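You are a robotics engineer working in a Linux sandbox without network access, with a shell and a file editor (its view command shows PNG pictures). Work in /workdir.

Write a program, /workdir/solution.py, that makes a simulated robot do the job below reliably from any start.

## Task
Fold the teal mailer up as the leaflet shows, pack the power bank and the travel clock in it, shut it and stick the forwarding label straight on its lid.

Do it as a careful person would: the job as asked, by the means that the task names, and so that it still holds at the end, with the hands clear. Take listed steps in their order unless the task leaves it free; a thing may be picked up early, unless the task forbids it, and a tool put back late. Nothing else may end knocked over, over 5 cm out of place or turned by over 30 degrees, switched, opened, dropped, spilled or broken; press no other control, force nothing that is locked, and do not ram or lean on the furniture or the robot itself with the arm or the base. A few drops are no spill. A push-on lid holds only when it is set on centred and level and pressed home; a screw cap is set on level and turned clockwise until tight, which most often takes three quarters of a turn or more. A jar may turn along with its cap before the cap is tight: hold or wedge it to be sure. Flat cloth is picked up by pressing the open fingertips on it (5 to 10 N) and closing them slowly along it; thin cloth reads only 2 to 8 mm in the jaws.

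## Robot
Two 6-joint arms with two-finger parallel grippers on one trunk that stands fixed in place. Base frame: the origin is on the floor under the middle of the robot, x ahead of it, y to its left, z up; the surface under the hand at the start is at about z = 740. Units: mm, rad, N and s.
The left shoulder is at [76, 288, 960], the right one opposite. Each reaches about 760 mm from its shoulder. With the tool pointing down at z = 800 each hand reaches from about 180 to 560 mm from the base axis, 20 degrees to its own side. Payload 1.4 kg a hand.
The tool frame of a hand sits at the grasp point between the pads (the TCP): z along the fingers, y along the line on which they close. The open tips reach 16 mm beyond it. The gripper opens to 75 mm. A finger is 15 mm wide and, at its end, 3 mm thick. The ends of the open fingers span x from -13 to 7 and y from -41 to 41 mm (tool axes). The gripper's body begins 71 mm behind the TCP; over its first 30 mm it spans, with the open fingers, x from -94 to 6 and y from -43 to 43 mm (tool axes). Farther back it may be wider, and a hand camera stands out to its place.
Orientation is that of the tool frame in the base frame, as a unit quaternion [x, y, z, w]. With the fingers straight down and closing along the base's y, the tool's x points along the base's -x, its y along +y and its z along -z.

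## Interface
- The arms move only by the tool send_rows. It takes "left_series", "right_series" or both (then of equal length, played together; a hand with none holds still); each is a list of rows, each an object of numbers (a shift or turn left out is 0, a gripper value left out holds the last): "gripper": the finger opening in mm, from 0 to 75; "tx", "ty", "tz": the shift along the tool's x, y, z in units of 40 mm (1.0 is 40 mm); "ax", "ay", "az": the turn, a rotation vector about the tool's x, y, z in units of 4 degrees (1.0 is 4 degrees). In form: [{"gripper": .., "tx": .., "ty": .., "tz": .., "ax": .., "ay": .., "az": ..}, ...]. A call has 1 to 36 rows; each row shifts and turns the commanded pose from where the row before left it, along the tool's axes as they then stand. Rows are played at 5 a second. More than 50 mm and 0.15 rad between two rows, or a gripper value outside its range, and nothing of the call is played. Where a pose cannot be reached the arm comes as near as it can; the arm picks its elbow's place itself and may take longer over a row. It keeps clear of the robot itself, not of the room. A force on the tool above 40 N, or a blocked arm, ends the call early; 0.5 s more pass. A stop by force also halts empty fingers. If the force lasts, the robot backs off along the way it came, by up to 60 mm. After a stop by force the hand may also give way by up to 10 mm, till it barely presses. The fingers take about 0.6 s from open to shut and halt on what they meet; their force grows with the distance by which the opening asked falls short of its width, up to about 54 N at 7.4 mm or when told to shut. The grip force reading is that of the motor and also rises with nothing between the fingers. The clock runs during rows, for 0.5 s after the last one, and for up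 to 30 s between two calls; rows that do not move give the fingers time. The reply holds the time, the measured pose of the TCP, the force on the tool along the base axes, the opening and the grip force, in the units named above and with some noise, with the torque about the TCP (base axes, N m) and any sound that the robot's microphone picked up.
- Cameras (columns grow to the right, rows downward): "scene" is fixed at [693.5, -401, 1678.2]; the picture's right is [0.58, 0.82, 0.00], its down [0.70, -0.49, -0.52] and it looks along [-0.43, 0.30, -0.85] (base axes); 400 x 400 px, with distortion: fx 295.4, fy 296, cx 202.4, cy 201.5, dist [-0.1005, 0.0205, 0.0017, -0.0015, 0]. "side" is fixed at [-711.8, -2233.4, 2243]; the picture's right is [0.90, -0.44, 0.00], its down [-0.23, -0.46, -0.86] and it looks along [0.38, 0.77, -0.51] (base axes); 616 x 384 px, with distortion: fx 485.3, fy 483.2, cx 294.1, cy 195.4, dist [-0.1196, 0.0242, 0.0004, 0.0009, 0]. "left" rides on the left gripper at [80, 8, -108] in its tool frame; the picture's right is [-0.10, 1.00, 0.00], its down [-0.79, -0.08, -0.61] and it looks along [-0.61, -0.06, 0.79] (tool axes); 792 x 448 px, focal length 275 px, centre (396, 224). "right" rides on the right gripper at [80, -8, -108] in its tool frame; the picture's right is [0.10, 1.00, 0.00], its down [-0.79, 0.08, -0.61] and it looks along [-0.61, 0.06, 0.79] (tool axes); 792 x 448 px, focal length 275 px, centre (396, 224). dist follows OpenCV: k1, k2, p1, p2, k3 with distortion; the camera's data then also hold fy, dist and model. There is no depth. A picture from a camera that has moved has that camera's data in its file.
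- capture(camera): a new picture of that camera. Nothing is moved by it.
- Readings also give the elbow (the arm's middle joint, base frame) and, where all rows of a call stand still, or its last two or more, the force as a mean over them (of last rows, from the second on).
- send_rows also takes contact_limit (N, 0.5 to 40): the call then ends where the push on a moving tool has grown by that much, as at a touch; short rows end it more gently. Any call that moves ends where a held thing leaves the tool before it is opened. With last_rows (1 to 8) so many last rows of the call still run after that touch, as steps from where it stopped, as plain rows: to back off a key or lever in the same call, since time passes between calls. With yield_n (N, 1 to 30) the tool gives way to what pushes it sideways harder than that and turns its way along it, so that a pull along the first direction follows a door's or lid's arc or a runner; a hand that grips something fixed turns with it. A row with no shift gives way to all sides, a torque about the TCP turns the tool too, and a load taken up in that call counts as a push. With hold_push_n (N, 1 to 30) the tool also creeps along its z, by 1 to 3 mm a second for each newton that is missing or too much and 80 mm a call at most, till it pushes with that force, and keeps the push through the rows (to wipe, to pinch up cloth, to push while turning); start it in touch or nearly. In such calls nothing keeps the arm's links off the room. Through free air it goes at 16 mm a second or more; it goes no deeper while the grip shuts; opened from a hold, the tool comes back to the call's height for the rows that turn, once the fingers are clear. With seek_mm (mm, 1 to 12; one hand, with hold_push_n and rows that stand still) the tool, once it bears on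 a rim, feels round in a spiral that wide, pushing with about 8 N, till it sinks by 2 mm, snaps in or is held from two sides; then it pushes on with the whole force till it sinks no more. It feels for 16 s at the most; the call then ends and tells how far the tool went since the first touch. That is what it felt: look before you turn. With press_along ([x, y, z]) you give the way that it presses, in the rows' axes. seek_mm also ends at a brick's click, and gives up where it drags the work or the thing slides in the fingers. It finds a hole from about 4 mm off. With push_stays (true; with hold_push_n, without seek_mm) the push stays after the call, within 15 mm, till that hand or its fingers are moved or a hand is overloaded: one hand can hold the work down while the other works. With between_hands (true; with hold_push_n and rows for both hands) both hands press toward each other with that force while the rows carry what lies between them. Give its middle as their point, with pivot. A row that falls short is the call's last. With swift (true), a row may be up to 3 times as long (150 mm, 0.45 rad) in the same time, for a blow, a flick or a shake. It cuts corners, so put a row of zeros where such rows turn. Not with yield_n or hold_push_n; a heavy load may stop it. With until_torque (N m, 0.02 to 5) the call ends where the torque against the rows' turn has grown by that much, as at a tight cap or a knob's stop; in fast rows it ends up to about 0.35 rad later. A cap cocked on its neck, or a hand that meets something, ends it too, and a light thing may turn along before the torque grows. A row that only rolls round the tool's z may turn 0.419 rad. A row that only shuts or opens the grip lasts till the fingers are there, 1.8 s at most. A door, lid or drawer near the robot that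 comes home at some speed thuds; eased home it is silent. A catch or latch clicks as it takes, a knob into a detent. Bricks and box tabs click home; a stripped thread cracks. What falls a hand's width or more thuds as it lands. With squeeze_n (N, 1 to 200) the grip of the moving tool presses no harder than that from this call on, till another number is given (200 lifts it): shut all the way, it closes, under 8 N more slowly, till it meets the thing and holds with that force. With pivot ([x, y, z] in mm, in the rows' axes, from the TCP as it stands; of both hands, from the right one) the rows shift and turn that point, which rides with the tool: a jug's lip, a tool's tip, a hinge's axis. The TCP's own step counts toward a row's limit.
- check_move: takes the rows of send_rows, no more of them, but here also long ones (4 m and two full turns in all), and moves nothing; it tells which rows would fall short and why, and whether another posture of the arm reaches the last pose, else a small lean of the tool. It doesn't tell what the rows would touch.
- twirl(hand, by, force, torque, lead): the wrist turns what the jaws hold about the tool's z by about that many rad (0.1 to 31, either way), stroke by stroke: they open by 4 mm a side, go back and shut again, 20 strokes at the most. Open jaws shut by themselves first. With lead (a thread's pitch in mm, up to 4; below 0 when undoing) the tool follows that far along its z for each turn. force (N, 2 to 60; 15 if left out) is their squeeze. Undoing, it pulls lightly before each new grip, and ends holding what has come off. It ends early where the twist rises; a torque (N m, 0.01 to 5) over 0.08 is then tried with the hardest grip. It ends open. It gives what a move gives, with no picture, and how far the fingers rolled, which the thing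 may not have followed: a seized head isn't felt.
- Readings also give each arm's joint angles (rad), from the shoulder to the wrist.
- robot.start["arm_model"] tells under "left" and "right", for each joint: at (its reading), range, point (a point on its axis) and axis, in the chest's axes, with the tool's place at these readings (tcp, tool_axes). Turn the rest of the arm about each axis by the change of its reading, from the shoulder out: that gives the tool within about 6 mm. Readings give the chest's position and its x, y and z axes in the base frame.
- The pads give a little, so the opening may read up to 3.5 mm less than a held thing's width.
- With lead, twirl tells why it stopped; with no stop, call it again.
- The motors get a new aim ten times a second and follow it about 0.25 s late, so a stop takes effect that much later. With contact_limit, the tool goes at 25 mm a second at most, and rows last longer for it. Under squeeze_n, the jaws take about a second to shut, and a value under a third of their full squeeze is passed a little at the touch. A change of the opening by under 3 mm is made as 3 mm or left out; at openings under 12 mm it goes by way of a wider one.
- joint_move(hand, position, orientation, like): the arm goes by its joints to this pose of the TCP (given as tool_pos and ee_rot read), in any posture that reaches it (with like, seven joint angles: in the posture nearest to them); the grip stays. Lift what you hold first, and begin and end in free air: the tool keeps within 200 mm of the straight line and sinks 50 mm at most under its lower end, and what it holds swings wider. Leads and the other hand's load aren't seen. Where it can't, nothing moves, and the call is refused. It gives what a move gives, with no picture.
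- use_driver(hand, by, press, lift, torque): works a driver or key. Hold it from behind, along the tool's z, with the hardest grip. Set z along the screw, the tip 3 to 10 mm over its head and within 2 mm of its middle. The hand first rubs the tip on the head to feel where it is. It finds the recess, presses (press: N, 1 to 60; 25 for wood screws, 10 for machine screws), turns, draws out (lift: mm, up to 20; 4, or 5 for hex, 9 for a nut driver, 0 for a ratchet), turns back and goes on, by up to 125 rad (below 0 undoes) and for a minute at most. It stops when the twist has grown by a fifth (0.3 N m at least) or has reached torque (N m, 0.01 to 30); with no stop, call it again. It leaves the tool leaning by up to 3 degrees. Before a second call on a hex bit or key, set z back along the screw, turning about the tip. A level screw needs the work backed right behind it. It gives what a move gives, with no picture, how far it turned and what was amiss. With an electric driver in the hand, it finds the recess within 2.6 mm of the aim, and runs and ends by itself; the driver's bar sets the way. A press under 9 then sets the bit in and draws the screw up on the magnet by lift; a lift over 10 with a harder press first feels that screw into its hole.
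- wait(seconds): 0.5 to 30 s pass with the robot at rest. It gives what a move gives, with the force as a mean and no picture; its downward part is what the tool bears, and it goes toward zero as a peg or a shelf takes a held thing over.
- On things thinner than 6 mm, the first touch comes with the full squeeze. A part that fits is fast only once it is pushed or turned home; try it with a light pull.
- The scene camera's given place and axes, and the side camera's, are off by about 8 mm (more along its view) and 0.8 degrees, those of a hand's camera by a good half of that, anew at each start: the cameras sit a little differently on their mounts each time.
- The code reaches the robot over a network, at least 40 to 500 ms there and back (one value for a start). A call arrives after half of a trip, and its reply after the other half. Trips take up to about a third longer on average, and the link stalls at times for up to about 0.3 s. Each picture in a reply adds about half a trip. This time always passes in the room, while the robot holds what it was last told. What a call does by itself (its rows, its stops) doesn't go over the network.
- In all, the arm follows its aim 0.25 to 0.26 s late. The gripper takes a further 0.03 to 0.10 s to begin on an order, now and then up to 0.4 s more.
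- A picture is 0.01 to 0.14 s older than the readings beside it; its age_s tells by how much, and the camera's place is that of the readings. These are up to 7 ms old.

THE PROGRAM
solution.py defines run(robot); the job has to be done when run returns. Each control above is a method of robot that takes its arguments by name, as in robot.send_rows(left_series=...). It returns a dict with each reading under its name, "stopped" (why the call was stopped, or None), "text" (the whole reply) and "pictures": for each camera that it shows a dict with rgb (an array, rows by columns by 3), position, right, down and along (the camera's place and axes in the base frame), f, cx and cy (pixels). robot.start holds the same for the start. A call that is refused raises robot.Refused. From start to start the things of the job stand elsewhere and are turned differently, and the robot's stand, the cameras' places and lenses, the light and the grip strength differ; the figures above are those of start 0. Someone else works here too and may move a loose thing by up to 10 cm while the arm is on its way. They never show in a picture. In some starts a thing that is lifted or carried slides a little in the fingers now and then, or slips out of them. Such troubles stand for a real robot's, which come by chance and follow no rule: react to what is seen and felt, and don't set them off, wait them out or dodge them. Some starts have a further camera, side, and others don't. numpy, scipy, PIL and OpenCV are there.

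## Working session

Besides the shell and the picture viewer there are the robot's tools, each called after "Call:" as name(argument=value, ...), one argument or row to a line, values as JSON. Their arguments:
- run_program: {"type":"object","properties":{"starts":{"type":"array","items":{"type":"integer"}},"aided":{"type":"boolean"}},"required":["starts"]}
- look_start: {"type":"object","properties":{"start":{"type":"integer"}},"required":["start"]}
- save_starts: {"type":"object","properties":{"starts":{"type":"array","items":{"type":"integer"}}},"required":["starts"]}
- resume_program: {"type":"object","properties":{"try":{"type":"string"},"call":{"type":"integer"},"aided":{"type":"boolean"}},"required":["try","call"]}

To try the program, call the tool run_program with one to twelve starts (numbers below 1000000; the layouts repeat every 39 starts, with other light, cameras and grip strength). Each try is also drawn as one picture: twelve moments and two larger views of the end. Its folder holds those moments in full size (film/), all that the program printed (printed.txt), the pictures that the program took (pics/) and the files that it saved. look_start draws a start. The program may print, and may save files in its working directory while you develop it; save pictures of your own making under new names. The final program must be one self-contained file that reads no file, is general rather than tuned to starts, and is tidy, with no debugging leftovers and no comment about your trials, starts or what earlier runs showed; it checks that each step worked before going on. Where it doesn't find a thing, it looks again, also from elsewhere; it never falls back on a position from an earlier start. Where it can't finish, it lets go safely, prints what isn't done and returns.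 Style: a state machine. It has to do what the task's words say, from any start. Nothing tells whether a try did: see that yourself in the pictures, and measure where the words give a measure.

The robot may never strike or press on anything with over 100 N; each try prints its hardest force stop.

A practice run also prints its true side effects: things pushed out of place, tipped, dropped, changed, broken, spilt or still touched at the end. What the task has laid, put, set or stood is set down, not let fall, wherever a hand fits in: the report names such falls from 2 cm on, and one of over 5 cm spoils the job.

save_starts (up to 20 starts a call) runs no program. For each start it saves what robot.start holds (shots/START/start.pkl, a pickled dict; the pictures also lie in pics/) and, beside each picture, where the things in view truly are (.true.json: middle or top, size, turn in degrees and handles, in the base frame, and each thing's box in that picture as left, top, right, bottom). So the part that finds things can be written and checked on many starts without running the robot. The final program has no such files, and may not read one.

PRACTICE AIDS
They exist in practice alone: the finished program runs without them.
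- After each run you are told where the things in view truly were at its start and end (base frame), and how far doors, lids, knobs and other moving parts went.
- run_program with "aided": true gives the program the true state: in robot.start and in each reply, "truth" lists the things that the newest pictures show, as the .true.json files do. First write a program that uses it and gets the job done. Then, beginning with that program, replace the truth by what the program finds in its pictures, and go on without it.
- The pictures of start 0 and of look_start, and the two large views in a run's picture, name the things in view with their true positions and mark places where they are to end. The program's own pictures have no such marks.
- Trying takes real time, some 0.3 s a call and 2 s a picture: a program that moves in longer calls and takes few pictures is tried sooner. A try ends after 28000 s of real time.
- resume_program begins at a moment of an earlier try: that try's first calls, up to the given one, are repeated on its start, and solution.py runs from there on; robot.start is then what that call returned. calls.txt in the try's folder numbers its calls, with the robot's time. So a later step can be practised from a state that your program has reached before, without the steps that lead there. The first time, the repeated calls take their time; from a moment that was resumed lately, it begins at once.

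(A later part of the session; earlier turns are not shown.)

```bash
cd /workdir && ls && wc -l src/*.py && cat build.sh && cat exp.py && cat show.sh
```

```text
PARTS
brief.sh
build.sh
dry.py
exp.py
last.sh
old
pics
pics.py
runs
shots
show.sh
solution.py
src
start0
tmp
   249 src/bench.py
    55 src/body.py
   123 src/dev.py
    97 src/edges.py
   226 src/estimate.py
   153 src/geom.py
   581 src/job.py
   141 src/kin.py
   150 src/model.py
   160 src/motion.py
   340 src/plan.py
    63 src/repertoire.py
   128 src/sight.py
   360 src/strokes.py
  2826 total
#!/bin/bash
# usage: build.sh        dev build (PARTS + dev + exp.py);  build.sh final: PARTS only
cd /workdir; for p in $(cat PARTS); do cat src/$p.py; done > solution.py
[ "$1" = final ] || cat src/dev.py exp.py >> solution.py
python3 -c "import ast;ast.parse(open('/workdir/solution.py').read())"
STOP=[]; Dev.SPY=True
#!/bin/bash
# show.sh [lines] [run] [start] [width]: dev.txt without the survey's looks
cd /workdir/runs; r=${2:-$(ls -d [0-9]* | tail -1 | cut -d_ -f1)}; [ "$r" = . ] && r=$(ls -d [0-9]* | tail -1 | cut -d_ -f1)
for d in ${r}_start${3:-*}; do echo "#### $d"; awk '/== SURVEY/{s=1} /== RAISE/{s=0} !(s&&(/look/&&!/NO/||/thing/||/ground/))' $d/dev.txt | sed -E 's/ +/ /g; s/\.0([],\ ])/\1/g; s/\. / /g; s/\.\]/]/g; s/\[ /[/g' | cut -c1-${4:-200} | tail -${1:-60}; done; date
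```

```bash
cd /workdir && cat src/job.py
```

```text
# ---------------------------------------------------------------- the job

class State(enum.Enum):
    SURVEY = 'finding the things'
    RAISE_EAR = 'raising a front ear'
    RAISE_FRONT = 'raising the front wall'
    FOLD_FRONT = 'folding the front wall'
    FOLD_BACK = 'folding the back wall'
    FOLD_EARS = 'folding the ears'
    ROLL_SIDES = 'rolling in the sides'
    PACK = 'packing the power bank and the travel clock'
    BEND_TUCK = 'folding the tuck flap'
    CURL_WINGS = 'folding the wings'
    SHUT = 'shutting the lid'
    PEEL_LABEL = 'peeling off the label'
    LAY_LABEL = 'laying the label on the lid'
    PRESS_LABEL = 'pressing the label down'
    FINISH = 'checking the parcel'
    RECOVER = 'letting go and looking again'
    GIVE_UP = 'giving up'
    DONE = 'done'


class Job(Bench):
    """The state machine. Each state checks its own goal: it moves on if that is met, else works and comes up again."""
    MOST_VISITS = 14

    def __init__(self, robot):
        super().__init__(robot)
        self.troubles = Setback, robot.Refused
        self.state = self.pending = State.SURVEY
        self.visits, self.tries = Counter(), Counter()
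        self.items = [Thing('power bank', (46, 88, 17), 'white', 8), Thing('travel clock', (54, 72, 18), 'red', 7)]
        self.label = Thing('forwarding label', (*2 * LABEL, 0), 'white', 0)
        self.rolled, self.parked, self.packed = set(), set(), {}

    def run(self):
        while self.state is not State.DONE:
            self.state = self.step(self.state)

    def step(self, state):
        self.visits[state] += 1
        if state not in (State.RECOVER, State.GIVE_UP):
            self.pending = state
        if self.visits[state] > self.MOST_VISITS * (1 + (state is State.RECOVER)):
            return State.GIVE_UP
        try:
            return getattr(self, state.name.lower())()
        except self.troubles as trouble:
            print(f'While {state.value}: {trouble}.')
            return State.DONE if state is State.GIVE_UP else State.RECOVER

    def short(self, name, least):
        """Whether a crease needs more work; each finished try lowers the bar a little."""
        self.inspect(name)
        return self.belief.angle(name) < least - 3 * self.tries[name]

    def expect(self, **angles):
        """A stroke is about to bring creases to some angles, or may fail to."""
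        for name, angle in angles.items():
            self.belief.expect(name, angle, max(12, abs(angle - self.belief.angle(name)) / 2.5))

    def site(self, fold):
        """A place with room for a fold, a stroke and a hold for it; items that are in the way are set aside."""
        loose = [item for item in self.unpacked if item.name not in self.parked]
        with self.planner.ignoring(item.name for item in loose):
            place, work, hold = self.planner.station(fold, self.hold)
            swept = [rim_at(place, work.shapes)]
            if loose and not self.lies_at(place):
                swept.append(rim_at(self.planner.passage(place), self.belief.shape))
        for item in loose:
            gaps = [item.block.gaps(points).min() for points in swept]
            gaps += [(item.block.gaps(stroke.balls[0]) - Bulk.RADII).min() for stroke in (work, hold) if stroke]
            if min(gaps) < 18:
                self.pick(item, ANY_GRIP)
                self.set_aside()
        return place, work, hold

    def stage(self, fold):
        """Bring the mailer to where a fold has room and hold it there. Gives the stroke for it."""
        place, work, hold = self.site(fold)
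        for _ in range(12):
            if self.lies_at(place):
                break
            if self.belief.angle('front') > 70:
                self.carry(place, TRAY_CLAMP if len(self.rolled) == 2 else FRONT_CLAMP, hold)
            else:
                self.drag(place)
                place, work, hold = self.site(fold)
        else:
            raise Setback('the mailer will not go to its place')
        if hold:
            self.take(hold)
            self.bear()
        else:
            self.release()
            self.stand_back([OTHER[work.hand]])
        return self.choose(fold.works, work.hand)

    # ---- finding things

    @property
    def unpacked(self):
        return [item for item in self.items if item.name not in self.packed]

    def survey(self):
        shots = self.overview()
        self.belief.put((400, 25, -90), 150, 100)
        if not (self.locate(shots[2], 150, range(0, 360, 30)) and self.locate(shots[3], 50, [0])):
            raise Setback('the mailer was not found')
        for shot in shots[:2] + shots[4:]:
            self.learn([shot], reaches=(24, 16, 10, 6))
        self.chart(shots)
        for hand in HANDS:
            self.stand_back([OTHER[hand]])
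            weights, closer = np.zeros(Belief.SIZE), []
            weights[Belief.ARM[hand]] = 1 / ArmModel.SPREAD
            for _ in range(5):
                target = apply(self.belief.box(), self.planner.random.uniform((-90, -70, 0), (90, 90, 0)))
                closer.append(self.view([hand], target, lambda shot: self.belief.gain(shot, weights), distance=(150, 230), count=12))
                self.notice(closer[-1], 0.3, 0.1)
            self.belief.see_fingertips(closer + [shot for shot in shots if shot.hand == hand])
        self.chart(shots)
        for thing in self.items + [self.label]:
            if thing.pose is None:
                self.seek(thing)
                self.chart(shots)
        return State.RAISE_EAR

    def chart(self, shots):
        """Note where the things are, and where the table is bare."""
        for shot in shots:
            self.belief.aim(shot, self.belief.mean)
        for thing in self.items + [self.label]:
            self.spot(thing, shots)
        self.planner.ground = Ground(shots, self.belief.box() @ BLANK.frames(self.belief.shape), self.planner.blocks.values())

    def spot(self, thing, shots):
        """Look in some pictures for an item on the table, or for the label on its feeder, with its x axis pointing off it."""
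        grounds = [(FEEDER_TOP, 'dark')] if thing is self.label else [(TABLE_Z, 'table')]
        matches = [(*match, shot) for shot in shots for ground in grounds for match in thing.find(shot, *ground)]
        if not matches:
            return False
        _, pose, shot = min(matches, key=lambda match: match[0])
        if thing is self.label:
            sides = np.array([[(way * x, y, 0) for x in (50, 70, 90) for y in (-30, 0, 30)] for way in BOTH])
            dark = Colours(sample(shot.image, shot.pixels(apply(pose, sides)))).dark.mean(1)
            thing.pose = pose @ frame(rot_z(180 * dark.argmin()))
            self.planner.blocks['feeder'] = Block(thing.pose @ frame(None, (-49, 0, -38)), (60, 60, 38))
        else:
            thing.put(pose)
            self.planner.blocks[thing.name] = thing.block
        return True

    def seek(self, thing):
        """Look for a thing where it was last seen, then all over the table."""
        last = (430, 350 if thing is self.label else -300, TABLE_Z) if thing.pose is None else thing.pose[:3, 3]
        places = sorted(itertools.product((320, 560), range(-440, 441, 220), [TABLE_Z]), key=lambda place: np.linalg.norm(np.subtract(place, last)))
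        for target in np.array([last] + places):
            hand = max(self.free_hands, key=lambda hand: SIDE[hand] * target[1])
            self.stand_back([OTHER[hand]])
            if self.spot(thing, [self.gaze(hand, target)]):
                return
        raise Setback(f'the {thing.name} was not found')

    # ---- folding the tray

    def raise_ear(self):
        if not self.short(FIRST_EAR, 19):
            return State.RAISE_FRONT
        stroke = self.stage(RAISE_EAR)
        self.approach(stroke)
        arm, box, roll = self.arms[stroke.hand], self.belief.box(), stroke.legs['roll']
        self.expect(**{FIRST_EAR: 20})
        self.leg(stroke, 'press', rest=2)
        self.leg(stroke, 'shut', openings=30, rest=3, squeeze_n=8)
        for pose, opening, force in zip(roll.poses, roll.openings, roll.forces):
            planted = box @ pose @ frame(None, stroke.values['side'] * (arm.width - opening) / 2 * Y)
            self.rig.move(stroke.hand, planted, 30, force, roll.point, rest=1)
        self.leg(stroke, 'open', rest=1)
        self.leg(stroke, 'leave', squeeze_n=200)
        self.look(stroke.hand, 4, 1.5)
        return State.RAISE_EAR

    def bite(self, stroke, **angles):
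        """Take a flap by its faces."""
        self.approach(stroke)
        self.expect(**angles)
        self.leg(stroke, 'in', step=6, rest=1)
        self.leg(stroke, 'shut', rest=3)
        self.shut_on(stroke.hand, 1, 5)

    def swing(self, stroke, iron, **angles):
        """Fold a bitten flap over, and ease it back to where it will stay."""
        self.expect(**angles)
        self.leg(stroke, 'over', step=9, rest=0 if iron else 2)
        if iron:
            self.leg(stroke, 'iron', rest=iron)
        self.leg(stroke, 'back', step=8, rest=2)
        self.rig.grip(stroke.hand, 36)
        self.leg(stroke, 'leave')
        self.look(stroke.hand, 10, 3)

    def raise_front(self):
        if not self.short('front', 36):
            return State.FOLD_FRONT
        if self.short(FIRST_EAR, 17):
            return State.RAISE_EAR
        stroke = self.stage(RAISE_FRONT)
        self.bite(stroke, **{FIRST_EAR: 25})
        self.release()
        self.stand_back([OTHER[stroke.hand]])
        self.swing(stroke, 0, front=45)
        return State.RAISE_FRONT

    def fold_front(self):
        if not self.short('front', 82):
            return State.FOLD_BACK
        stroke = self.stage(FOLD_FRONT)
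        self.bite(stroke)
        self.swing(stroke, 12, front=90, front_earL=-20, front_earR=-20)
        self.tries['front'] += 1
        return State.FOLD_FRONT

    def fold_back(self):
        if not self.short('back', 80):
            return State.FOLD_EARS
        stroke = self.stage(FOLD_BACK)
        if stroke.legs['in'].raised:
            self.steer(frame(None, 30 * UP))
            self.belief.lift(24)
        self.bite(stroke, **{BACK_EAR: 10})
        self.belief.lift(0)
        stroke.reshape(BLANK.changed(self.belief.shape, back=stroke.shapes[0, BLANK.index['back']]))
        goals = {self.hold.hand: self.anchor, stroke.hand: self.belief.box() @ stroke.legs['shut'].poses}
        self.rig.play({hand: self.rig.along(hand, goal, step=8) for hand, goal in goals.items()}, rest=2)
        self.release()
        self.stand_back([OTHER[stroke.hand]])
        self.swing(stroke, 3, back=86, back_earL=0, back_earR=0)
        self.tries['back'] += 1
        return State.FOLD_BACK

    def fold_ears(self):
        for ear, fold in FOLD_EAR.items():
            if ear[-1] not in self.rolled and self.short(ear, 80):
                stroke = self.stage(fold)
                self.approach(stroke)
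                self.expect(**{ear: 88})
                self.leg(stroke, 'over', slice(0, 7), step=8)
                self.follow(stroke, 'over', slice(7, None))
                self.leg(stroke, 'back', step=8)
                self.leg(stroke, 'leave')
                self.belief.loosen(0, 0, 4)
                self.look(stroke.hand)
                self.tries[ear] += 1
                return State.FOLD_EARS
        return State.ROLL_SIDES

    def roll_sides(self):
        for end in 'LR':
            if end not in self.rolled:
                stroke = self.stage(ROLL[end])
                if self.short('back', 85):
                    self.nudge(self.choose(NUDGE[end], stroke.hand))
                self.roll(end, stroke)
                return State.ROLL_SIDES
        return State.PACK

    def nudge(self, stroke):
        self.approach(stroke)
        self.expect(back=87)
        self.leg(stroke, 'push', step=8, rest=2)
        self.leg(stroke, 'leave', step=6)
        self.look(stroke.hand)

    def roll(self, end, stroke):
        """Tilt the mailer to get a finger under a side, roll that side in, and push its tabs home."""
        hand, near, panels = stroke.hand, stroke.legs['near'], [name + end for name in ('outer', 'top', 'inner')]
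        self.travel(hand, self.belief.box() @ near.poses[0], near.openings[0])
        self.look(hand)
        box, edge = self.belief.box(), -SIGN[end] * FLOOR_X * X
        self.steer(box @ placed(rot_y(-8 * SIGN[end]), edge, edge) @ inverse(box))
        self.rig.move(hand, box @ backed(near.poses[1], [0, -30]), step=8, rest=2)
        self.bear()
        self.expect(**dict.fromkeys(panels, 45))
        self.rig.heard = ''
        self.leg(stroke, 'up', step=8)
        self.follow(stroke, 'over')
        for i in range(3):
            self.leg(stroke, 'down', slice(i, i + 1), step=5, rest=1)
        self.leg(stroke, 'shut', step=4, rest=2, squeeze_n=20)
        self.rig.grip(hand, 0, rest=5, squeeze_n=30)
        self.shut_on(hand, 6, 14)
        low = self.arms[hand].tool
        self.rig.grip(hand, 20, rest=1)
        self.rig.move(hand, lifted(low, 16), rest=1)
        self.rig.grip(hand, 0, rest=6, squeeze_n=7)
        self.rig.move(hand, [low] * 2, forces=-10 * UP, step=3, rest=2)
        self.rig.move(hand, [low] * 2, rest=1)
        self.rig.grip(hand, 30, squeeze_n=200)
        self.leg(stroke, 'leave')
        if self.rig.heard.count('click') < 2:
            raise Setback('the tabs did not click home')
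        for name in side_panels(end) + ['front', 'back']:
            self.belief.expect(name, 90, 1.5)
        self.rolled.add(end)
        self.look(hand)

    # ---- packing

    def grasp(self, item, kinds):
        """A stroke that takes an item with the first of some kinds of grip for which there is room."""
        take = thing_stroke(inverse(self.belief.box()) @ item.pose, item.half)
        with self.planner.ignoring([item.name]):
            for kind in kinds:
                stroke = self.planner.best([Family(take, **kind)], 'right')
                if stroke:
                    return stroke
        raise Setback(f'the {item.name} is out of reach')

    def moved(self, item, stroke):
        """Look whether an item is still where a stroke has it; the stroke follows a small shift."""
        before, box = item.pose, self.belief.box()
        if not self.spot(item, [self.rig.shot(stroke.hand)]):
            self.seek(item)
            return True
        stroke.shift(inverse(box) @ item.pose @ inverse(before) @ box)
        return (np.array(apart(before, item.pose)) > (14, 10)).any()

    def pick(self, item, *kinds):
        """Take an item up from the table."""
        self.release()
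        self.stand_back(['left'])
        for _ in range(5):
            stroke = self.grasp(item, kinds)
            near = stroke.legs['near']
            self.travel('right', self.belief.box() @ near.poses[0], near.openings[0])
            if not self.moved(item, stroke):
                self.arrive(stroke, 'near', slice(1, None), tolerance=2)
                if not self.moved(item, stroke):
                    break
        else:
            raise Setback(f'the {item.name} does not stay put')
        self.leg(stroke, 'near', slice(1, None))
        self.arrive(stroke, 'in', tolerance=2, step=8)
        self.rig.grip('right', 0, rest=6, squeeze_n=25)
        self.loads['right'] = Load(item, stroke, item.points_in(self.arms['right'].tool))
        del self.planner.blocks[item.name]
        self.check_load()
        self.leg(stroke, 'near', slice(1, None), rest=1)
        self.check_load()

    def check_load(self):
        item = self.loads['right'].thing
        if abs(self.arms['right'].width - 2 * item.half[0]) > 8:
            del self.loads['right']
            item.pose = frame(item.pose[:3, :3], (*self.arms['right'].tool[:2, 3], TABLE_Z))
            raise Setback(f'the {item.name} is not in the fingers')

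    def set_down(self, stroke):
        self.check_load()
        self.leg(stroke, 'in', step=5, rest=2)
        self.rig.grip('right', stroke.legs['in'].openings[0], squeeze_n=200)
        del self.loads['right']
        self.leg(stroke, 'near', slice(None, None, -1), rest=1)

    def set_aside(self):
        """Put the item that is held on the table, well out of the mailer's way."""
        item, grip, _ = self.loads['right']
        box, planner = self.belief.box(), self.planner
        card = BLANK.gaps(box @ BLANK.frames(self.belief.shape), PARKING).min(0)
        room = np.min([planner.thing_gaps(PARKING), planner.ground.support(PARKING), card, np.full(len(card), 85)], 0)
        worth = 3 * room + np.minimum(np.linalg.norm(PARKING[:, :2] - FLAT_PLACE[:2], axis=1), 400)
        poses = [frame(rot_z(yaw), place) for place in PARKING[np.argsort(-worth)[:8]] for yaw in (65, 90, 115, 245, 270, 295)]
        families = [Family(thing_stroke(inverse(box) @ pose, item.half), skew=[0], **grip.kept('facing', 'lean', 'tilt', 'along')) for pose in poses]
        stroke = self.choose(families, 'right')
        self.travel('right', box @ stroke.legs['near'].poses[1], 0)
        self.set_down(stroke)
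        item.pose = poses[families.index(stroke.family)]
        planner.blocks[item.name] = item.block
        self.parked.add(item.name)

    def inside(self, item, shot):
        """Whether a picture shows an item in the mailer; notes the floor that it covers."""
        cells = item.cells_inside(shot, self.belief.box(), self.belief.shape)
        if len(cells) > 25:
            self.packed[item.name] = cells
            self.planner.blocks.pop(item.name, None)
        return item.name in self.packed

    def slot_for(self, item):
        """Where in the mailer an item goes: beside the other if there is room, else on it."""
        filled = np.concatenate([np.zeros((0, 3)), *self.packed.values()])
        overlap, x = min(((np.abs(filled[:, 0] - x) < item.half[0] - 3).sum(), x) for x in (-SLOT, SLOT))
        pose = frame(None, (x, 4, CARD / 2 + (filled[:, 2].max() if overlap > 20 else 0)))
        return Family(thing_stroke(pose, item.half, 8), facing=BOTH, lean=(30, 35), tilt=[-10 * np.sign(x)], skew=[0], along=[0])

    def pack(self):
        if not self.unpacked:
            return State.BEND_TUCK
        item = self.unpacked[0]
        if item.name not in self.planner.blocks:
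            shot = self.gaze('right', self.belief.box()[:3, 3])
            self.notice(shot)
            if not self.inside(item, shot):
                self.seek(item)
            return State.PACK
        stroke = self.stage(Fold([self.slot_for(item)], [], PACKING_PLACE))
        self.pick(item, dict(LEVEL_GRIP, **stroke.kept('lean')), ANY_GRIP)
        grip = self.loads['right'].stroke
        if len(grip.family.rows) > 100:
            self.set_aside()
            return State.PACK
        self.approach(stroke)
        self.set_down(stroke)
        self.inside(item, self.rig.shot('right'))
        return State.PACK

    # ---- shutting

    def bend_tuck(self):
        if not self.short('tuck', 50):
            return State.CURL_WINGS
        stroke = self.stage(BEND_TUCK)
        self.bite(stroke)
        self.swing(stroke, 0, tuck=58, lid=0)
        self.tries['tuck'] += 1
        return State.BEND_TUCK

    def curl_wings(self):
        for end in 'LR':
            wing = 'wing' + end
            if self.short(wing, 84):
                stroke = self.stage(CURL[end])
                self.approach(stroke)
                self.expect(**{wing: 88})
                self.follow(stroke, 'over', slice(1, None), tolerance=6, most=12)
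                self.leg(stroke, 'shut', step=5, rest=3, squeeze_n=15)
                self.leg(stroke, 'back', step=6, squeeze_n=200)
                self.leg(stroke, 'leave')
                self.belief.loosen(0, 0, 4)
                self.look(stroke.hand)
                self.tries[wing] += 1
                return State.CURL_WINGS
        return State.SHUT

    def shut(self):
        if not self.short('lid', 86):
            return State.PEEL_LABEL
        if self.belief.angle('lid') > 76:
            self.take(self.stage(PRESS_LID))
            self.release()
            self.expect(lid=89)
            self.tries['lid'] += 1
            return State.SHUT
        stroke = self.stage(SHUT)
        self.approach(stroke)
        self.expect(lid=90, tuck=90)
        offset = self.follow(stroke, 'over', slice(1, None), 3, rest=1)
        for name in ('shut', 'swing', 'lower', 'press'):
            offset = self.follow(stroke, name, tolerance=3, offset=offset, rest=1)
        self.leg(stroke, 'leave', step=6)
        self.look(stroke.hand, 6, 2)
        return State.SHUT

    # ---- the label

    def laying(self, grip):
        """The work of laying the label that a stroke has taken."""
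        family = Family(lay_stroke(LABEL_PLACE), facing=(90, -90), slope=(25, 30, 35), **grip.kept('side', 'lean'))
        return Fold([family], [], *[('left', 420, 30, yaw) for yaw in (-130, -90, -50)])

    def peeling(self):
        edge = inverse(self.belief.box()) @ self.label.pose @ frame(None, LABEL[0] * X)
        return Family(peel_stroke(edge), **LABEL_GRIP)

    def peel_label(self):
        self.stand_back()
        self.seek(self.label)
        grip = self.choose([self.peeling()], 'left')
        self.stage(self.laying(grip))
        self.seek(self.label)
        stroke = self.choose([self.peeling()], 'left')
        near = stroke.legs['near']
        self.travel('left', self.belief.box() @ near.poses[0], near.openings[0])
        self.arrive(stroke, 'near', slice(1, None))
        self.arrive(stroke, 'in', step=6)
        self.rig.grip('left', 0, rest=4)
        self.loads['left'] = Load(self.label, stroke, self.label.points_in(self.arms['left'].tool))
        self.leg(stroke, 'peel', step=5, rest=4)
        self.leg(stroke, 'lift', step=5, rest=1)
        return State.LAY_LABEL

    def label_error(self):
        """The motion, in the box frame, that would bring the label on the lid to its place."""
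        for _ in range(3):
            shot = self.gaze('right', apply(self.belief.box(), LABEL_PLACE))
            self.notice(shot)
            matches = self.label.find(shot, TABLE_Z + CARD + WALL, 'card')
            if matches:
                pose = inverse(self.belief.box()) @ min(matches, key=lambda match: match[0])[1]
                yaw = wrap(2 * (90 - heading(pose[:3, 0]))) / 2
                return placed(rot_z(yaw), LABEL_PLACE * (1, 1, 0), pose[:3, 3] * (1, 1, 0))
        raise Setback('the label is not to be seen on the lid')

    def lay_label(self):
        if 'left' not in self.loads:
            return State.PEEL_LABEL
        stroke = self.stage(self.laying(self.loads['left'].stroke))
        self.travel('left', lifted(self.belief.box() @ stroke.legs['near'].poses[0], 10), 0)
        self.arrive(stroke, 'near')
        for _ in range(3):
            self.arrive(stroke, 'down', slice(1, None), tolerance=2, step=4)
            error = self.label_error()
            if (np.array(apart(error, np.eye(4), LABEL_PLACE)) < (5, 1.5)).all():
                break
            self.leg(stroke, 'down', slice(2, 0, -1), step=4)
            stroke.shift(error)
        self.take(self.choose(DABS[0], 'right'))
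        self.rig.grip('left', 10)
        del self.loads['left']
        self.leg(stroke, 'out', step=4, rest=1)
        return State.PRESS_LABEL

    def press_label(self):
        for dabs in DABS[1:]:
            self.release()
            self.stand_back(['left'])
            self.take(self.choose(dabs, 'right'))
        self.release()
        return State.FINISH

    # ---- ending

    def finish(self):
        distance, angle = apart(self.label_error(), np.eye(4), LABEL_PLACE)
        if distance > 15 or angle > 5:
            print(f'Not done: the label is {distance:.0f} mm and {angle:.0f} degrees off its place.')
        self.stand_back()
        return State.DONE

    def let_go(self):
        """Open the empty hands, back all off and bring them clear."""
        self.hold = None
        self.belief.lift(0)
        for hand, arm in self.arms.items():
            if arm.tool[2, 3] < TABLE_Z + 200:
                ways = [lifted(arm.tool, 50)]
                if hand not in self.loads:
                    self.rig.grip(hand, min(arm.width + 30, WIDE), squeeze_n=200)
                    ways.insert(0, backed(arm.tool, 60)[0])
                ways = [goal for goal in ways if arm.model.solve(goal)[1] > 0]
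                self.rig.move(hand, ways[:1] or arm.tool, step=8)
        self.stand_back()
        if 'right' in self.loads:
            self.set_aside()
        for hand in HANDS:
            self.go_home(hand)

    def recover(self):
        self.let_go()
        if self.pending is not State.SURVEY:
            self.belief.loosen(10, 4, 7)
            shots = self.overview()
            for shot in shots[len(shots) // 3:]:
                self.notice(shot)
            for item in self.unpacked:
                self.spot(item, shots)
        return self.pending

    def give_up(self):
        states = list(State)
        print('Not done:', ', '.join(state.value for state in states[states.index(self.pending):states.index(State.FINISH)]))
        self.let_go()
        return State.DONE


def run(robot):
    Job(robot).run()
```

```bash
cd /workdir && cat src/bench.py src/motion.py
```

```text
# ---------------------------------------------------------------- looking, playing strokes and shifting the mailer

Load = namedtuple('Load', 'thing stroke points')


class Bench:
    """The robot at its table, with what it believes."""
    HOME = np.array([230.0, 330.0, 960.0])
    OUTLOOKS = (((320, 230, 990), 10, 65), ((300, 170, 980), 0, -5), ((330, 260, 975), 0, -60))

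    def __init__(self, robot):
        self.rig = Rig(robot)
        self.arms = self.rig.arms
        self.belief = Belief({hand: arm.model for hand, arm in self.arms.items()})
        self.planner = Planner(self.arms, self.belief)
        self.hold, self.anchor = None, None
        self.loads = {}

    # ---- going about

    @property
    def free_hands(self):
        return [hand for hand in HANDS if hand not in self.loads and not (self.hold and self.hold.hand == hand)]

    def travel(self, hand, goal, opening):
        arm, load = self.arms[hand], self.loads.get(hand)
        path = self.planner.route(hand, goal, max(arm.width, 0 if load else opening), load and load.points)
        self.rig.play({hand: (arm.commands(path), None if load else opening)}, rest=2)

    def go_home(self, hand):
        goal = frame(DOWN, self.HOME * (1, SIDE[hand], 1))
        if apart(self.arms[hand].tool, goal)[0] > 30:
            self.travel(hand, goal, WIDE)

    def stand_back(self, hands=HANDS):
        for hand in hands:
            if hand in self.free_hands:
                self.go_home(hand)

    # ---- looking

    def overview(self):
        """Pictures of the whole table, from high above it."""
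        shots = []
        for place, pitch, yaw in self.OUTLOOKS:
            goals = {hand: frame(rot_z(SIDE[hand] * yaw) @ rot_y(-pitch) @ DOWN, np.multiply(place, (1, SIDE[hand], 1)))
                     for hand in self.free_hands}
            self.rig.play({hand: self.rig.along(hand, goal, WIDE, step=28, angle=6) for hand, goal in goals.items()}, rest=3)
            shots += [self.rig.shot(hand) for hand in goals]
        return shots

    def view(self, hands, target, worth, **ranges):
        """Take a picture of a target from where it is worth most."""
        options = [(worth(shot), hand, tool) for hand in hands for tool, shot in self.planner.views(hand, target, **ranges)]
        if not options:
            raise Setback('no camera can get a view')
        _, hand, tool = max(options, key=lambda option: option[0])
        self.travel(hand, tool, WIDE)
        return self.rig.shot(hand)

    def gaze(self, hand, target):
        """Take a picture of a target from as nearly above it as may be."""
        return self.view([hand], target, lambda shot: unit(shot.camera[:3, 3] - target)[2], steepness=(40, 88), distance=(180, 300))

    def learn(self, shots, start=None, reaches=(16, 10, 6)):
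        """Fit the belief to pictures, if they bear it out."""
        mean, cov, found = self.belief.interpret(shots, start, reaches)
        agreement = np.concatenate([edges.agreement() for edges in found])
        if len(agreement) >= 20 and agreement.mean() > 0.62:
            self.belief.adopt(mean, cov)
            return True
        return False

    def locate(self, shot, reach, turns):
        """Find the mailer in a picture, within some reach and turns of where it is believed to be."""
        steps = np.arange(-reach, reach + 1, 50.0)
        start = self.belief.mean.copy()
        self.belief.aim(shot, start)
        place = cover([shot], self.belief.shape, self.belief.place + list(itertools.product(steps, steps, turns)))
        start[Belief.PLACE.start + np.array([0, 1, 5])] = place
        return self.learn([shot], start, (30, 20, 14, 9, 6))

    def notice(self, shot, shift=2.0, twist=0.6):
        """Follow the mailer in a picture, however it has moved."""
        self.belief.loosen(shift, twist, 2.0)
        if len(self.belief.edges(shot, self.belief.mean).points) < 25 or self.learn([shot]):
            return
        self.belief.loosen(12, 4, 10)
        if not self.learn([shot], reaches=(28, 18, 12, 6)):
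            self.belief.loosen(60, 25, 0)
            if not self.locate(shot, 100, (-30, 0, 30)):
                raise Setback('the mailer does not look as it should')

    def look(self, hand, shift=2.0, twist=0.6):
        self.notice(self.rig.shot(hand), shift, twist)

    def inspect(self, *names):
        """Look till the angles of some creases are known."""
        for _ in range(4):
            doubtful = np.array([name in names and self.belief.doubt(name) > 3 for name in BLANK.names])
            if not doubtful.any():
                return
            weights = np.r_[np.zeros(Belief.SHAPE.start), doubtful]
            middles = [apply(self.belief.box() @ panel, (*outline.mean(0), 0))
                       for panel, outline in zip(BLANK.frames(self.belief.shape), BLANK.outlines)]
            target = np.mean(np.array(middles)[doubtful], 0)
            self.notice(self.view(self.free_hands, target, lambda shot: self.belief.gain(shot, weights), steepness=(20, 80), count=12), 1, 0.3)
        raise Setback(f"cannot make out how {' and '.join(names)} stand")

    # ---- strokes

    def leg(self, stroke, name, part=slice(None), openings=None, **options):
        leg, box = stroke.legs[name], self.belief.box()
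        if openings is None and stroke.hand not in self.loads:
            openings = leg.openings[part]
        self.rig.move(stroke.hand, box @ leg.poses[part], openings, rotate(box[:3, :3], leg.forces[part]), leg.point, **options)

    def arrive(self, stroke, name, part=slice(None), tolerance=1.2, **options):
        """Play a leg and end exactly at its last pose."""
        leg = stroke.legs[name]
        self.leg(stroke, name, part, rest=2, **options)
        self.rig.settle(stroke.hand, self.belief.box() @ leg.poses[part][-1], leg.point, tolerance)

    def follow(self, stroke, name, part=slice(None), tolerance=4.0, most=22.0, offset=np.zeros(3), **options):
        """Play a leg pose by pose, making up for how far the card holds the fingers back. Gives that amount."""
        leg, box, arm = stroke.legs[name], self.belief.box(), self.arms[stroke.hand]
        for pose, opening, force in list(zip(box @ leg.poses, leg.openings, rotate(box[:3, :3], leg.forces)))[part]:
            for _ in range(3):
                self.rig.move(stroke.hand, frame(None, offset) @ pose, opening, force, leg.point, step=7.5, **options)
                error = apply(pose, leg.point) - apply(arm.tool, leg.point)
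                offset = offset + 0.8 * error
                offset *= min(1, most / np.linalg.norm(offset))
                if np.linalg.norm(error) < tolerance:
                    break
        return offset

    def choose(self, families, hand):
        stroke = self.planner.best(families, hand)
        if stroke is None:
            raise Setback(f'the {hand} hand has no room for its stroke')
        return stroke

    def approach(self, stroke):
        """Go to a stroke's start, look again, and come up close."""
        near, before = stroke.legs['near'], self.belief.place
        self.stand_back([OTHER[stroke.hand]])
        self.travel(stroke.hand, self.belief.box() @ near.poses[0], near.openings[0])
        self.look(stroke.hand)
        if np.linalg.norm((self.belief.place - before) / (15, 15, 6)) > 1:
            raise Setback('the mailer has moved')
        stroke.reshape(self.belief.shape)
        self.arrive(stroke, 'near', slice(1, None))

    def shut_on(self, hand, least, most):
        """Check that the shut fingers hold something of the right thickness."""
        if not least < self.arms[hand].width < most:
            raise Setback(f'the {hand} fingers missed their hold')

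    # ---- holding and shifting the mailer

    def take(self, hold):
        """Have a hand hold the mailer, by a wall between its fingers or by pressing on it."""
        if hold.same(self.hold):
            return
        self.release()
        self.approach(hold)
        box, arm = self.belief.box(), self.arms[hold.hand]
        self.anchor = box @ hold.legs['press'].poses[-1]
        if 'in' in hold.legs:
            self.arrive(hold, 'in', step=10)
            self.rig.grip(hold.hand, 0, rest=3, squeeze_n=200)
            self.shut_on(hold.hand, 1, 13)
            self.anchor = self.anchor @ inverse(box @ hold.legs['in'].poses[-1]) @ arm.tool
            self.belief.expect('front', hold.shapes[-1, BLANK.index['front']], 2)
        else:
            self.leg(hold, 'press', rest=1)
        self.hold = hold

    def bear(self, share=1.0):
        """Bring the holding hand to its anchor, bearing down with a share of its push."""
        leg = self.hold.legs['press']
        forces = share * np.c_[[0.4, 0.8, 1]] * leg.forces[-1]
        self.rig.move(self.hold.hand, [self.anchor] * 3, None, forces, leg.point, step=10, angle=3, rest=2)

    def steer(self, motion):
        """Move the held mailer from its place by a motion in the base frame, and keep it there."""
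        goal = motion @ self.anchor
        self.rig.move(self.hold.hand, goal, step=8, angle=3, rest=2)
        self.rig.settle(self.hold.hand, goal)

    def release(self):
        if self.hold:
            hold, self.hold = self.hold, None
            self.rig.move(hold.hand, self.anchor, rest=1)
            if 'in' in hold.legs:
                self.rig.grip(hold.hand, 30)
                self.rig.move(hold.hand, backed(self.arms[hold.hand].tool, 65))
            else:
                self.rig.move(hold.hand, lifted(self.anchor, [10, 55]))
            self.belief.loosen(2, 0.6, 2)

    def lies_at(self, place):
        miss = place - self.belief.place
        return np.hypot(*miss[:2]) < 9 and abs(wrap(miss[2])) < 3

    def carry(self, place, handles, wanted):
        """Slide the mailer toward a place by one of its walls, as far as one hold can."""
        places = self.planner.passage(place)
        hold, count = self.planner.handle(handles, places, [self.hold, wanted])
        self.take(hold)
        self.stand_back()
        grip = inverse(self.belief.box()) @ self.anchor
        goals = box_at(places[:count]) @ grip
        self.rig.move(hold.hand, goals, step=14, angle=4, rest=2)
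        self.rig.settle(hold.hand, goals[-1])
        reached = self.arms[hold.hand].tool @ inverse(grip)
        self.belief.put((*reached[:2, 3], heading(reached[:3, 0])), 3, 1)
        self.anchor = self.belief.box() @ grip

    def drag(self, place, friction=0.6, slip=0.2):
        """Drag the flat mailer toward a place under two fingertips, one stretch of the way."""
        self.release()
        start, places = self.belief.place, self.planner.passage(place)
        holds, count = self.planner.draggers(DRAGS, places)
        for hold in holds:
            if hold.gap_to(self.arms[OTHER[hold.hand]].balls) < 30:
                self.go_home(OTHER[hold.hand])
            self.travel(hold.hand, self.belief.box() @ hold.legs['near'].poses[0], 0)
        self.look(holds[0].hand)
        if not self.lies_at(start):
            return
        start, places = self.belief.place, places[:count]
        track = np.concatenate([np.linspace(a, b, 4)[1:] for a, b in zip([start, *places], places)])
        track, presses, pulls = start + (1 + slip) * (track - start), {}, {}
        for hold in holds:
            leg, arm = hold.legs['press'], self.arms[hold.hand]
            poses = box_at(np.r_[[start], track]) @ leg.poses[-1]
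            steps = np.diff(apply(poses, leg.point), axis=0)
            forces = leg.forces[-1] - friction * leg.forces[-1, 2] * steps / np.maximum(np.linalg.norm(steps, axis=1, keepdims=True), 1.5)
            presses[hold.hand] = self.rig.along(hold.hand, self.belief.box() @ np.r_[hold.legs['near'].poses[1:], leg.poses],
                                                0, np.r_[[0 * UP], leg.forces], leg.point)
            pulls[hold.hand] = arm.joint_path(poses[1:]), forces, leg.point
        self.rig.play(presses, rest=1)
        self.belief.put(places[-1], 14, 5)
        self.rig.play({hand: (self.arms[hand].commands(*pull), None) for hand, pull in pulls.items()}, rest=2)
        self.rig.play({hand: self.rig.along(hand, lifted(arm.tool, [3, 12, 50])) for hand, arm in self.arms.items()}, rest=2)
        self.look(holds[0].hand)


# ---------------------------------------------------------------- moving the arms

TIP_END = np.array([0.0, 0.0, 16.0])
WIDE = 75.0


class Arm:
    """One arm: its readings, the pose last commanded, and commands that make up for the joints' friction."""
    FRICTION = np.radians([0.33, 1.1, 0.65, 0.45, 0.62, 0.45])

    def __init__(self, hand, start):
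        self.hand = hand
        chest = frame(orthonormal(np.array(start['chest axes']).T), start['chest position'])
        self.chain = Chain(start['arm_model'][hand], chest, SIDE[hand])
        self.model, self.lens = ArmModel(self.chain), Lens(start['pictures'][hand])
        self.read(start)
        self.resync()
        self.opening = min(self.width, WIDE)

    def read(self, reply):
        self.stated = frame(Rotation.from_quat(reply[self.hand + '_ee_rot']).as_matrix(), reply[self.hand + '_tool_pos'])
        self.q = self.chain.refine(self.stated, np.array(reply[self.hand + '_joint angles'])[JOINTS])
        self.width = reply[self.hand + '_grip_width']
        self.force = np.array(reply[self.hand + '_contact_force'])

    def resync(self):
        self.command, self.q_command = self.stated.copy(), self.q.copy()

    @property
    def lean(self):
        """Which way each joint is being urged, from -1 to 1."""
        return np.clip((self.q_command - self.q) / self.FRICTION, -1, 1)

    @property
    def tool(self):
        return self.model.links(self.q, self.lean)[0]

    @property
    def balls(self):
        """The arm where it is, and where the robot takes its command to put it."""
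        return np.array([Bulk.centres(links, self.width)
                         for links in (self.model.links(self.q), self.chain.forward(self.q_command))])

    def joint_path(self, frames):
        path, margin = self.model.solve(frames)
        if margin.min() < -4:
            raise Setback(f'the {self.hand} arm cannot reach that far')
        return path

    def commands(self, path, forces=None, point=TIP_END):
        """Commands that lead each joint by its friction along a path, and bear with forces at a tool point."""
        lead, last, out = self.lean * self.FRICTION, self.q, []
        for q in path:
            lead = np.clip(lead + 12 * (q - last), -self.FRICTION, self.FRICTION)
            out.append(q + lead)
            last = q
        return np.array(out) + (0 if forces is None else self.model.strain(path, forces, point))

    def even(self, commands, openings):
        """Commands with their openings, and steps put in wherever one would be too long for a row."""
        commands = np.clip(commands, *(self.chain.limits + (0.004, -0.004)).T)
        openings = np.broadcast_to(self.opening if openings is None else openings, len(commands))
        joints = np.r_[[self.q_command], commands]
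        frames, out = self.chain.forward(joints)[0], []
        for i, opening in enumerate(openings):
            distance, angle = apart(frames[i], frames[i + 1])
            count = int(np.ceil(max(distance / 44, angle / 7.6, 1e-6)))
            out += [(q, opening) for q in np.linspace(joints[i], joints[i + 1], count + 1)[1:]]
        return out

    def rows(self, steps):
        rows = []
        for q, opening in steps:
            T = self.chain.forward(q)[0]
            step = inverse(self.command) @ T
            values = np.r_[step[:3, 3] / 40, np.degrees(rot_log(step[:3, :3])) / 4]
            rows.append(dict(zip(('tx', 'ty', 'tz', 'ax', 'ay', 'az'), map(float, values))))
            if opening != self.opening:
                rows[-1]['gripper'] = self.opening = float(np.clip(opening, 0, WIDE))
            self.command, self.q_command = T, q
        return rows


class Rig:
    """Both arms and the robot that plays their rows."""

    def __init__(self, robot):
        self.robot, self.heard, self.slips = robot, '', 0
        self.arms = {hand: Arm(hand, robot.start) for hand in HANDS}

    def play(self, moves, rest=0, **options):
        """Play commands and openings, given per hand. A stop is a setback unless a contact limit asks for one."""
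        steps = {hand: self.arms[hand].even(*move) for hand, move in moves.items()}
        length = max(map(len, steps.values())) + rest
        steps = {hand: some + [some[-1]] * (length - len(some)) for hand, some in steps.items()}
        for first in range(0, length, 36):
            series = {hand + '_series': self.arms[hand].rows(some[first:first + 36]) for hand, some in steps.items()}
            reply = self.robot.send_rows(**series, **options)
            self.heard += ''.join(line for line in reply['text'].splitlines() if 'heard' in line)
            for arm in self.arms.values():
                arm.read(reply)
            if not reply['stopped'] and 'short by' not in reply['text']:
                continue
            left = {hand: ([arm.q_command], None) for hand, arm in self.arms.items()}
            for arm in self.arms.values():
                arm.resync()
            slip = re.search(r'row (\d+).*left the tool', reply['text'])
            if slip:
                self.slips += 1
                first = min(first + int(slip[1]), length - 1)
                left.update({hand: tuple(zip(*some[first:])) for hand, some in steps.items()})
                return self.play(left, **options)
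            if 'contact_limit' in options:
                return False
            raise Setback(f"a move ended early: {reply['stopped'] or 'it fell short'}")
        return True

    def along(self, hand, goals, openings=None, forces=None, point=TIP_END, step=15.0, angle=5.0):
        """Commands and openings for a path through goals; openings and forces are given at the goals."""
        arm = self.arms[hand]
        goals = np.reshape(goals, (-1, 4, 4))
        pieces = [densify(a, [b], step, angle, point) for a, b in zip([arm.tool, *goals], goals)]
        ends = np.cumsum([len(piece) for piece in pieces]) - 1
        rows = np.arange(ends[-1] + 1)
        if openings is not None:
            openings = np.interp(rows, ends, np.broadcast_to(openings, len(goals)))
        if forces is not None:
            forces = np.array([np.interp(rows, ends, part) for part in np.broadcast_to(forces, (len(goals), 3)).T]).T
        return arm.commands(arm.joint_path(np.concatenate(pieces)), forces, point), openings

    def move(self, hand, goals, openings=None, forces=None, point=TIP_END, step=15.0, angle=5.0, **options):
        return self.play({hand: self.along(hand, goals, openings, forces, point, step, angle)}, **options)

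    def grip(self, hand, opening, rest=2, **options):
        """Work the fingers alone. Gives the width that they come to."""
        arm = self.arms[hand]
        self.play({hand: ([arm.q_command], opening)}, rest, **options)
        return arm.width

    def settle(self, hand, goal, point=TIP_END, tolerance=1.2):
        """Work off what the soft joints leave between the tool and its goal."""
        arm = self.arms[hand]
        for _ in range(3):
            distance = apart(arm.tool, goal, point)[0]
            if distance < tolerance:
                break
            if distance > 16:
                raise Setback(f'something is in the way of the {hand} hand')
            error = arm.joint_path(goal) - arm.q
            urge, need = arm.q_command - arm.q, np.sign(error) * arm.FRICTION
            slipping = np.sign(error) * (urge - need) > -0.3 * arm.FRICTION
            urge = np.where(np.abs(error) > np.radians(0.08), np.where(slipping, urge, need) + error, urge)
            self.play({hand: ([arm.q + urge], None)}, rest=2)

    def shot(self, hand):
        picture = self.robot.capture(camera=hand)['pictures'][hand]
        image = cv2.GaussianBlur(np.ascontiguousarray(picture['rgb'][..., :3]), (0, 0), 0.7)
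        return Shot(self.arms[hand], self.arms[hand].q, [arm.balls[0] for arm in self.arms.values()], image)
```

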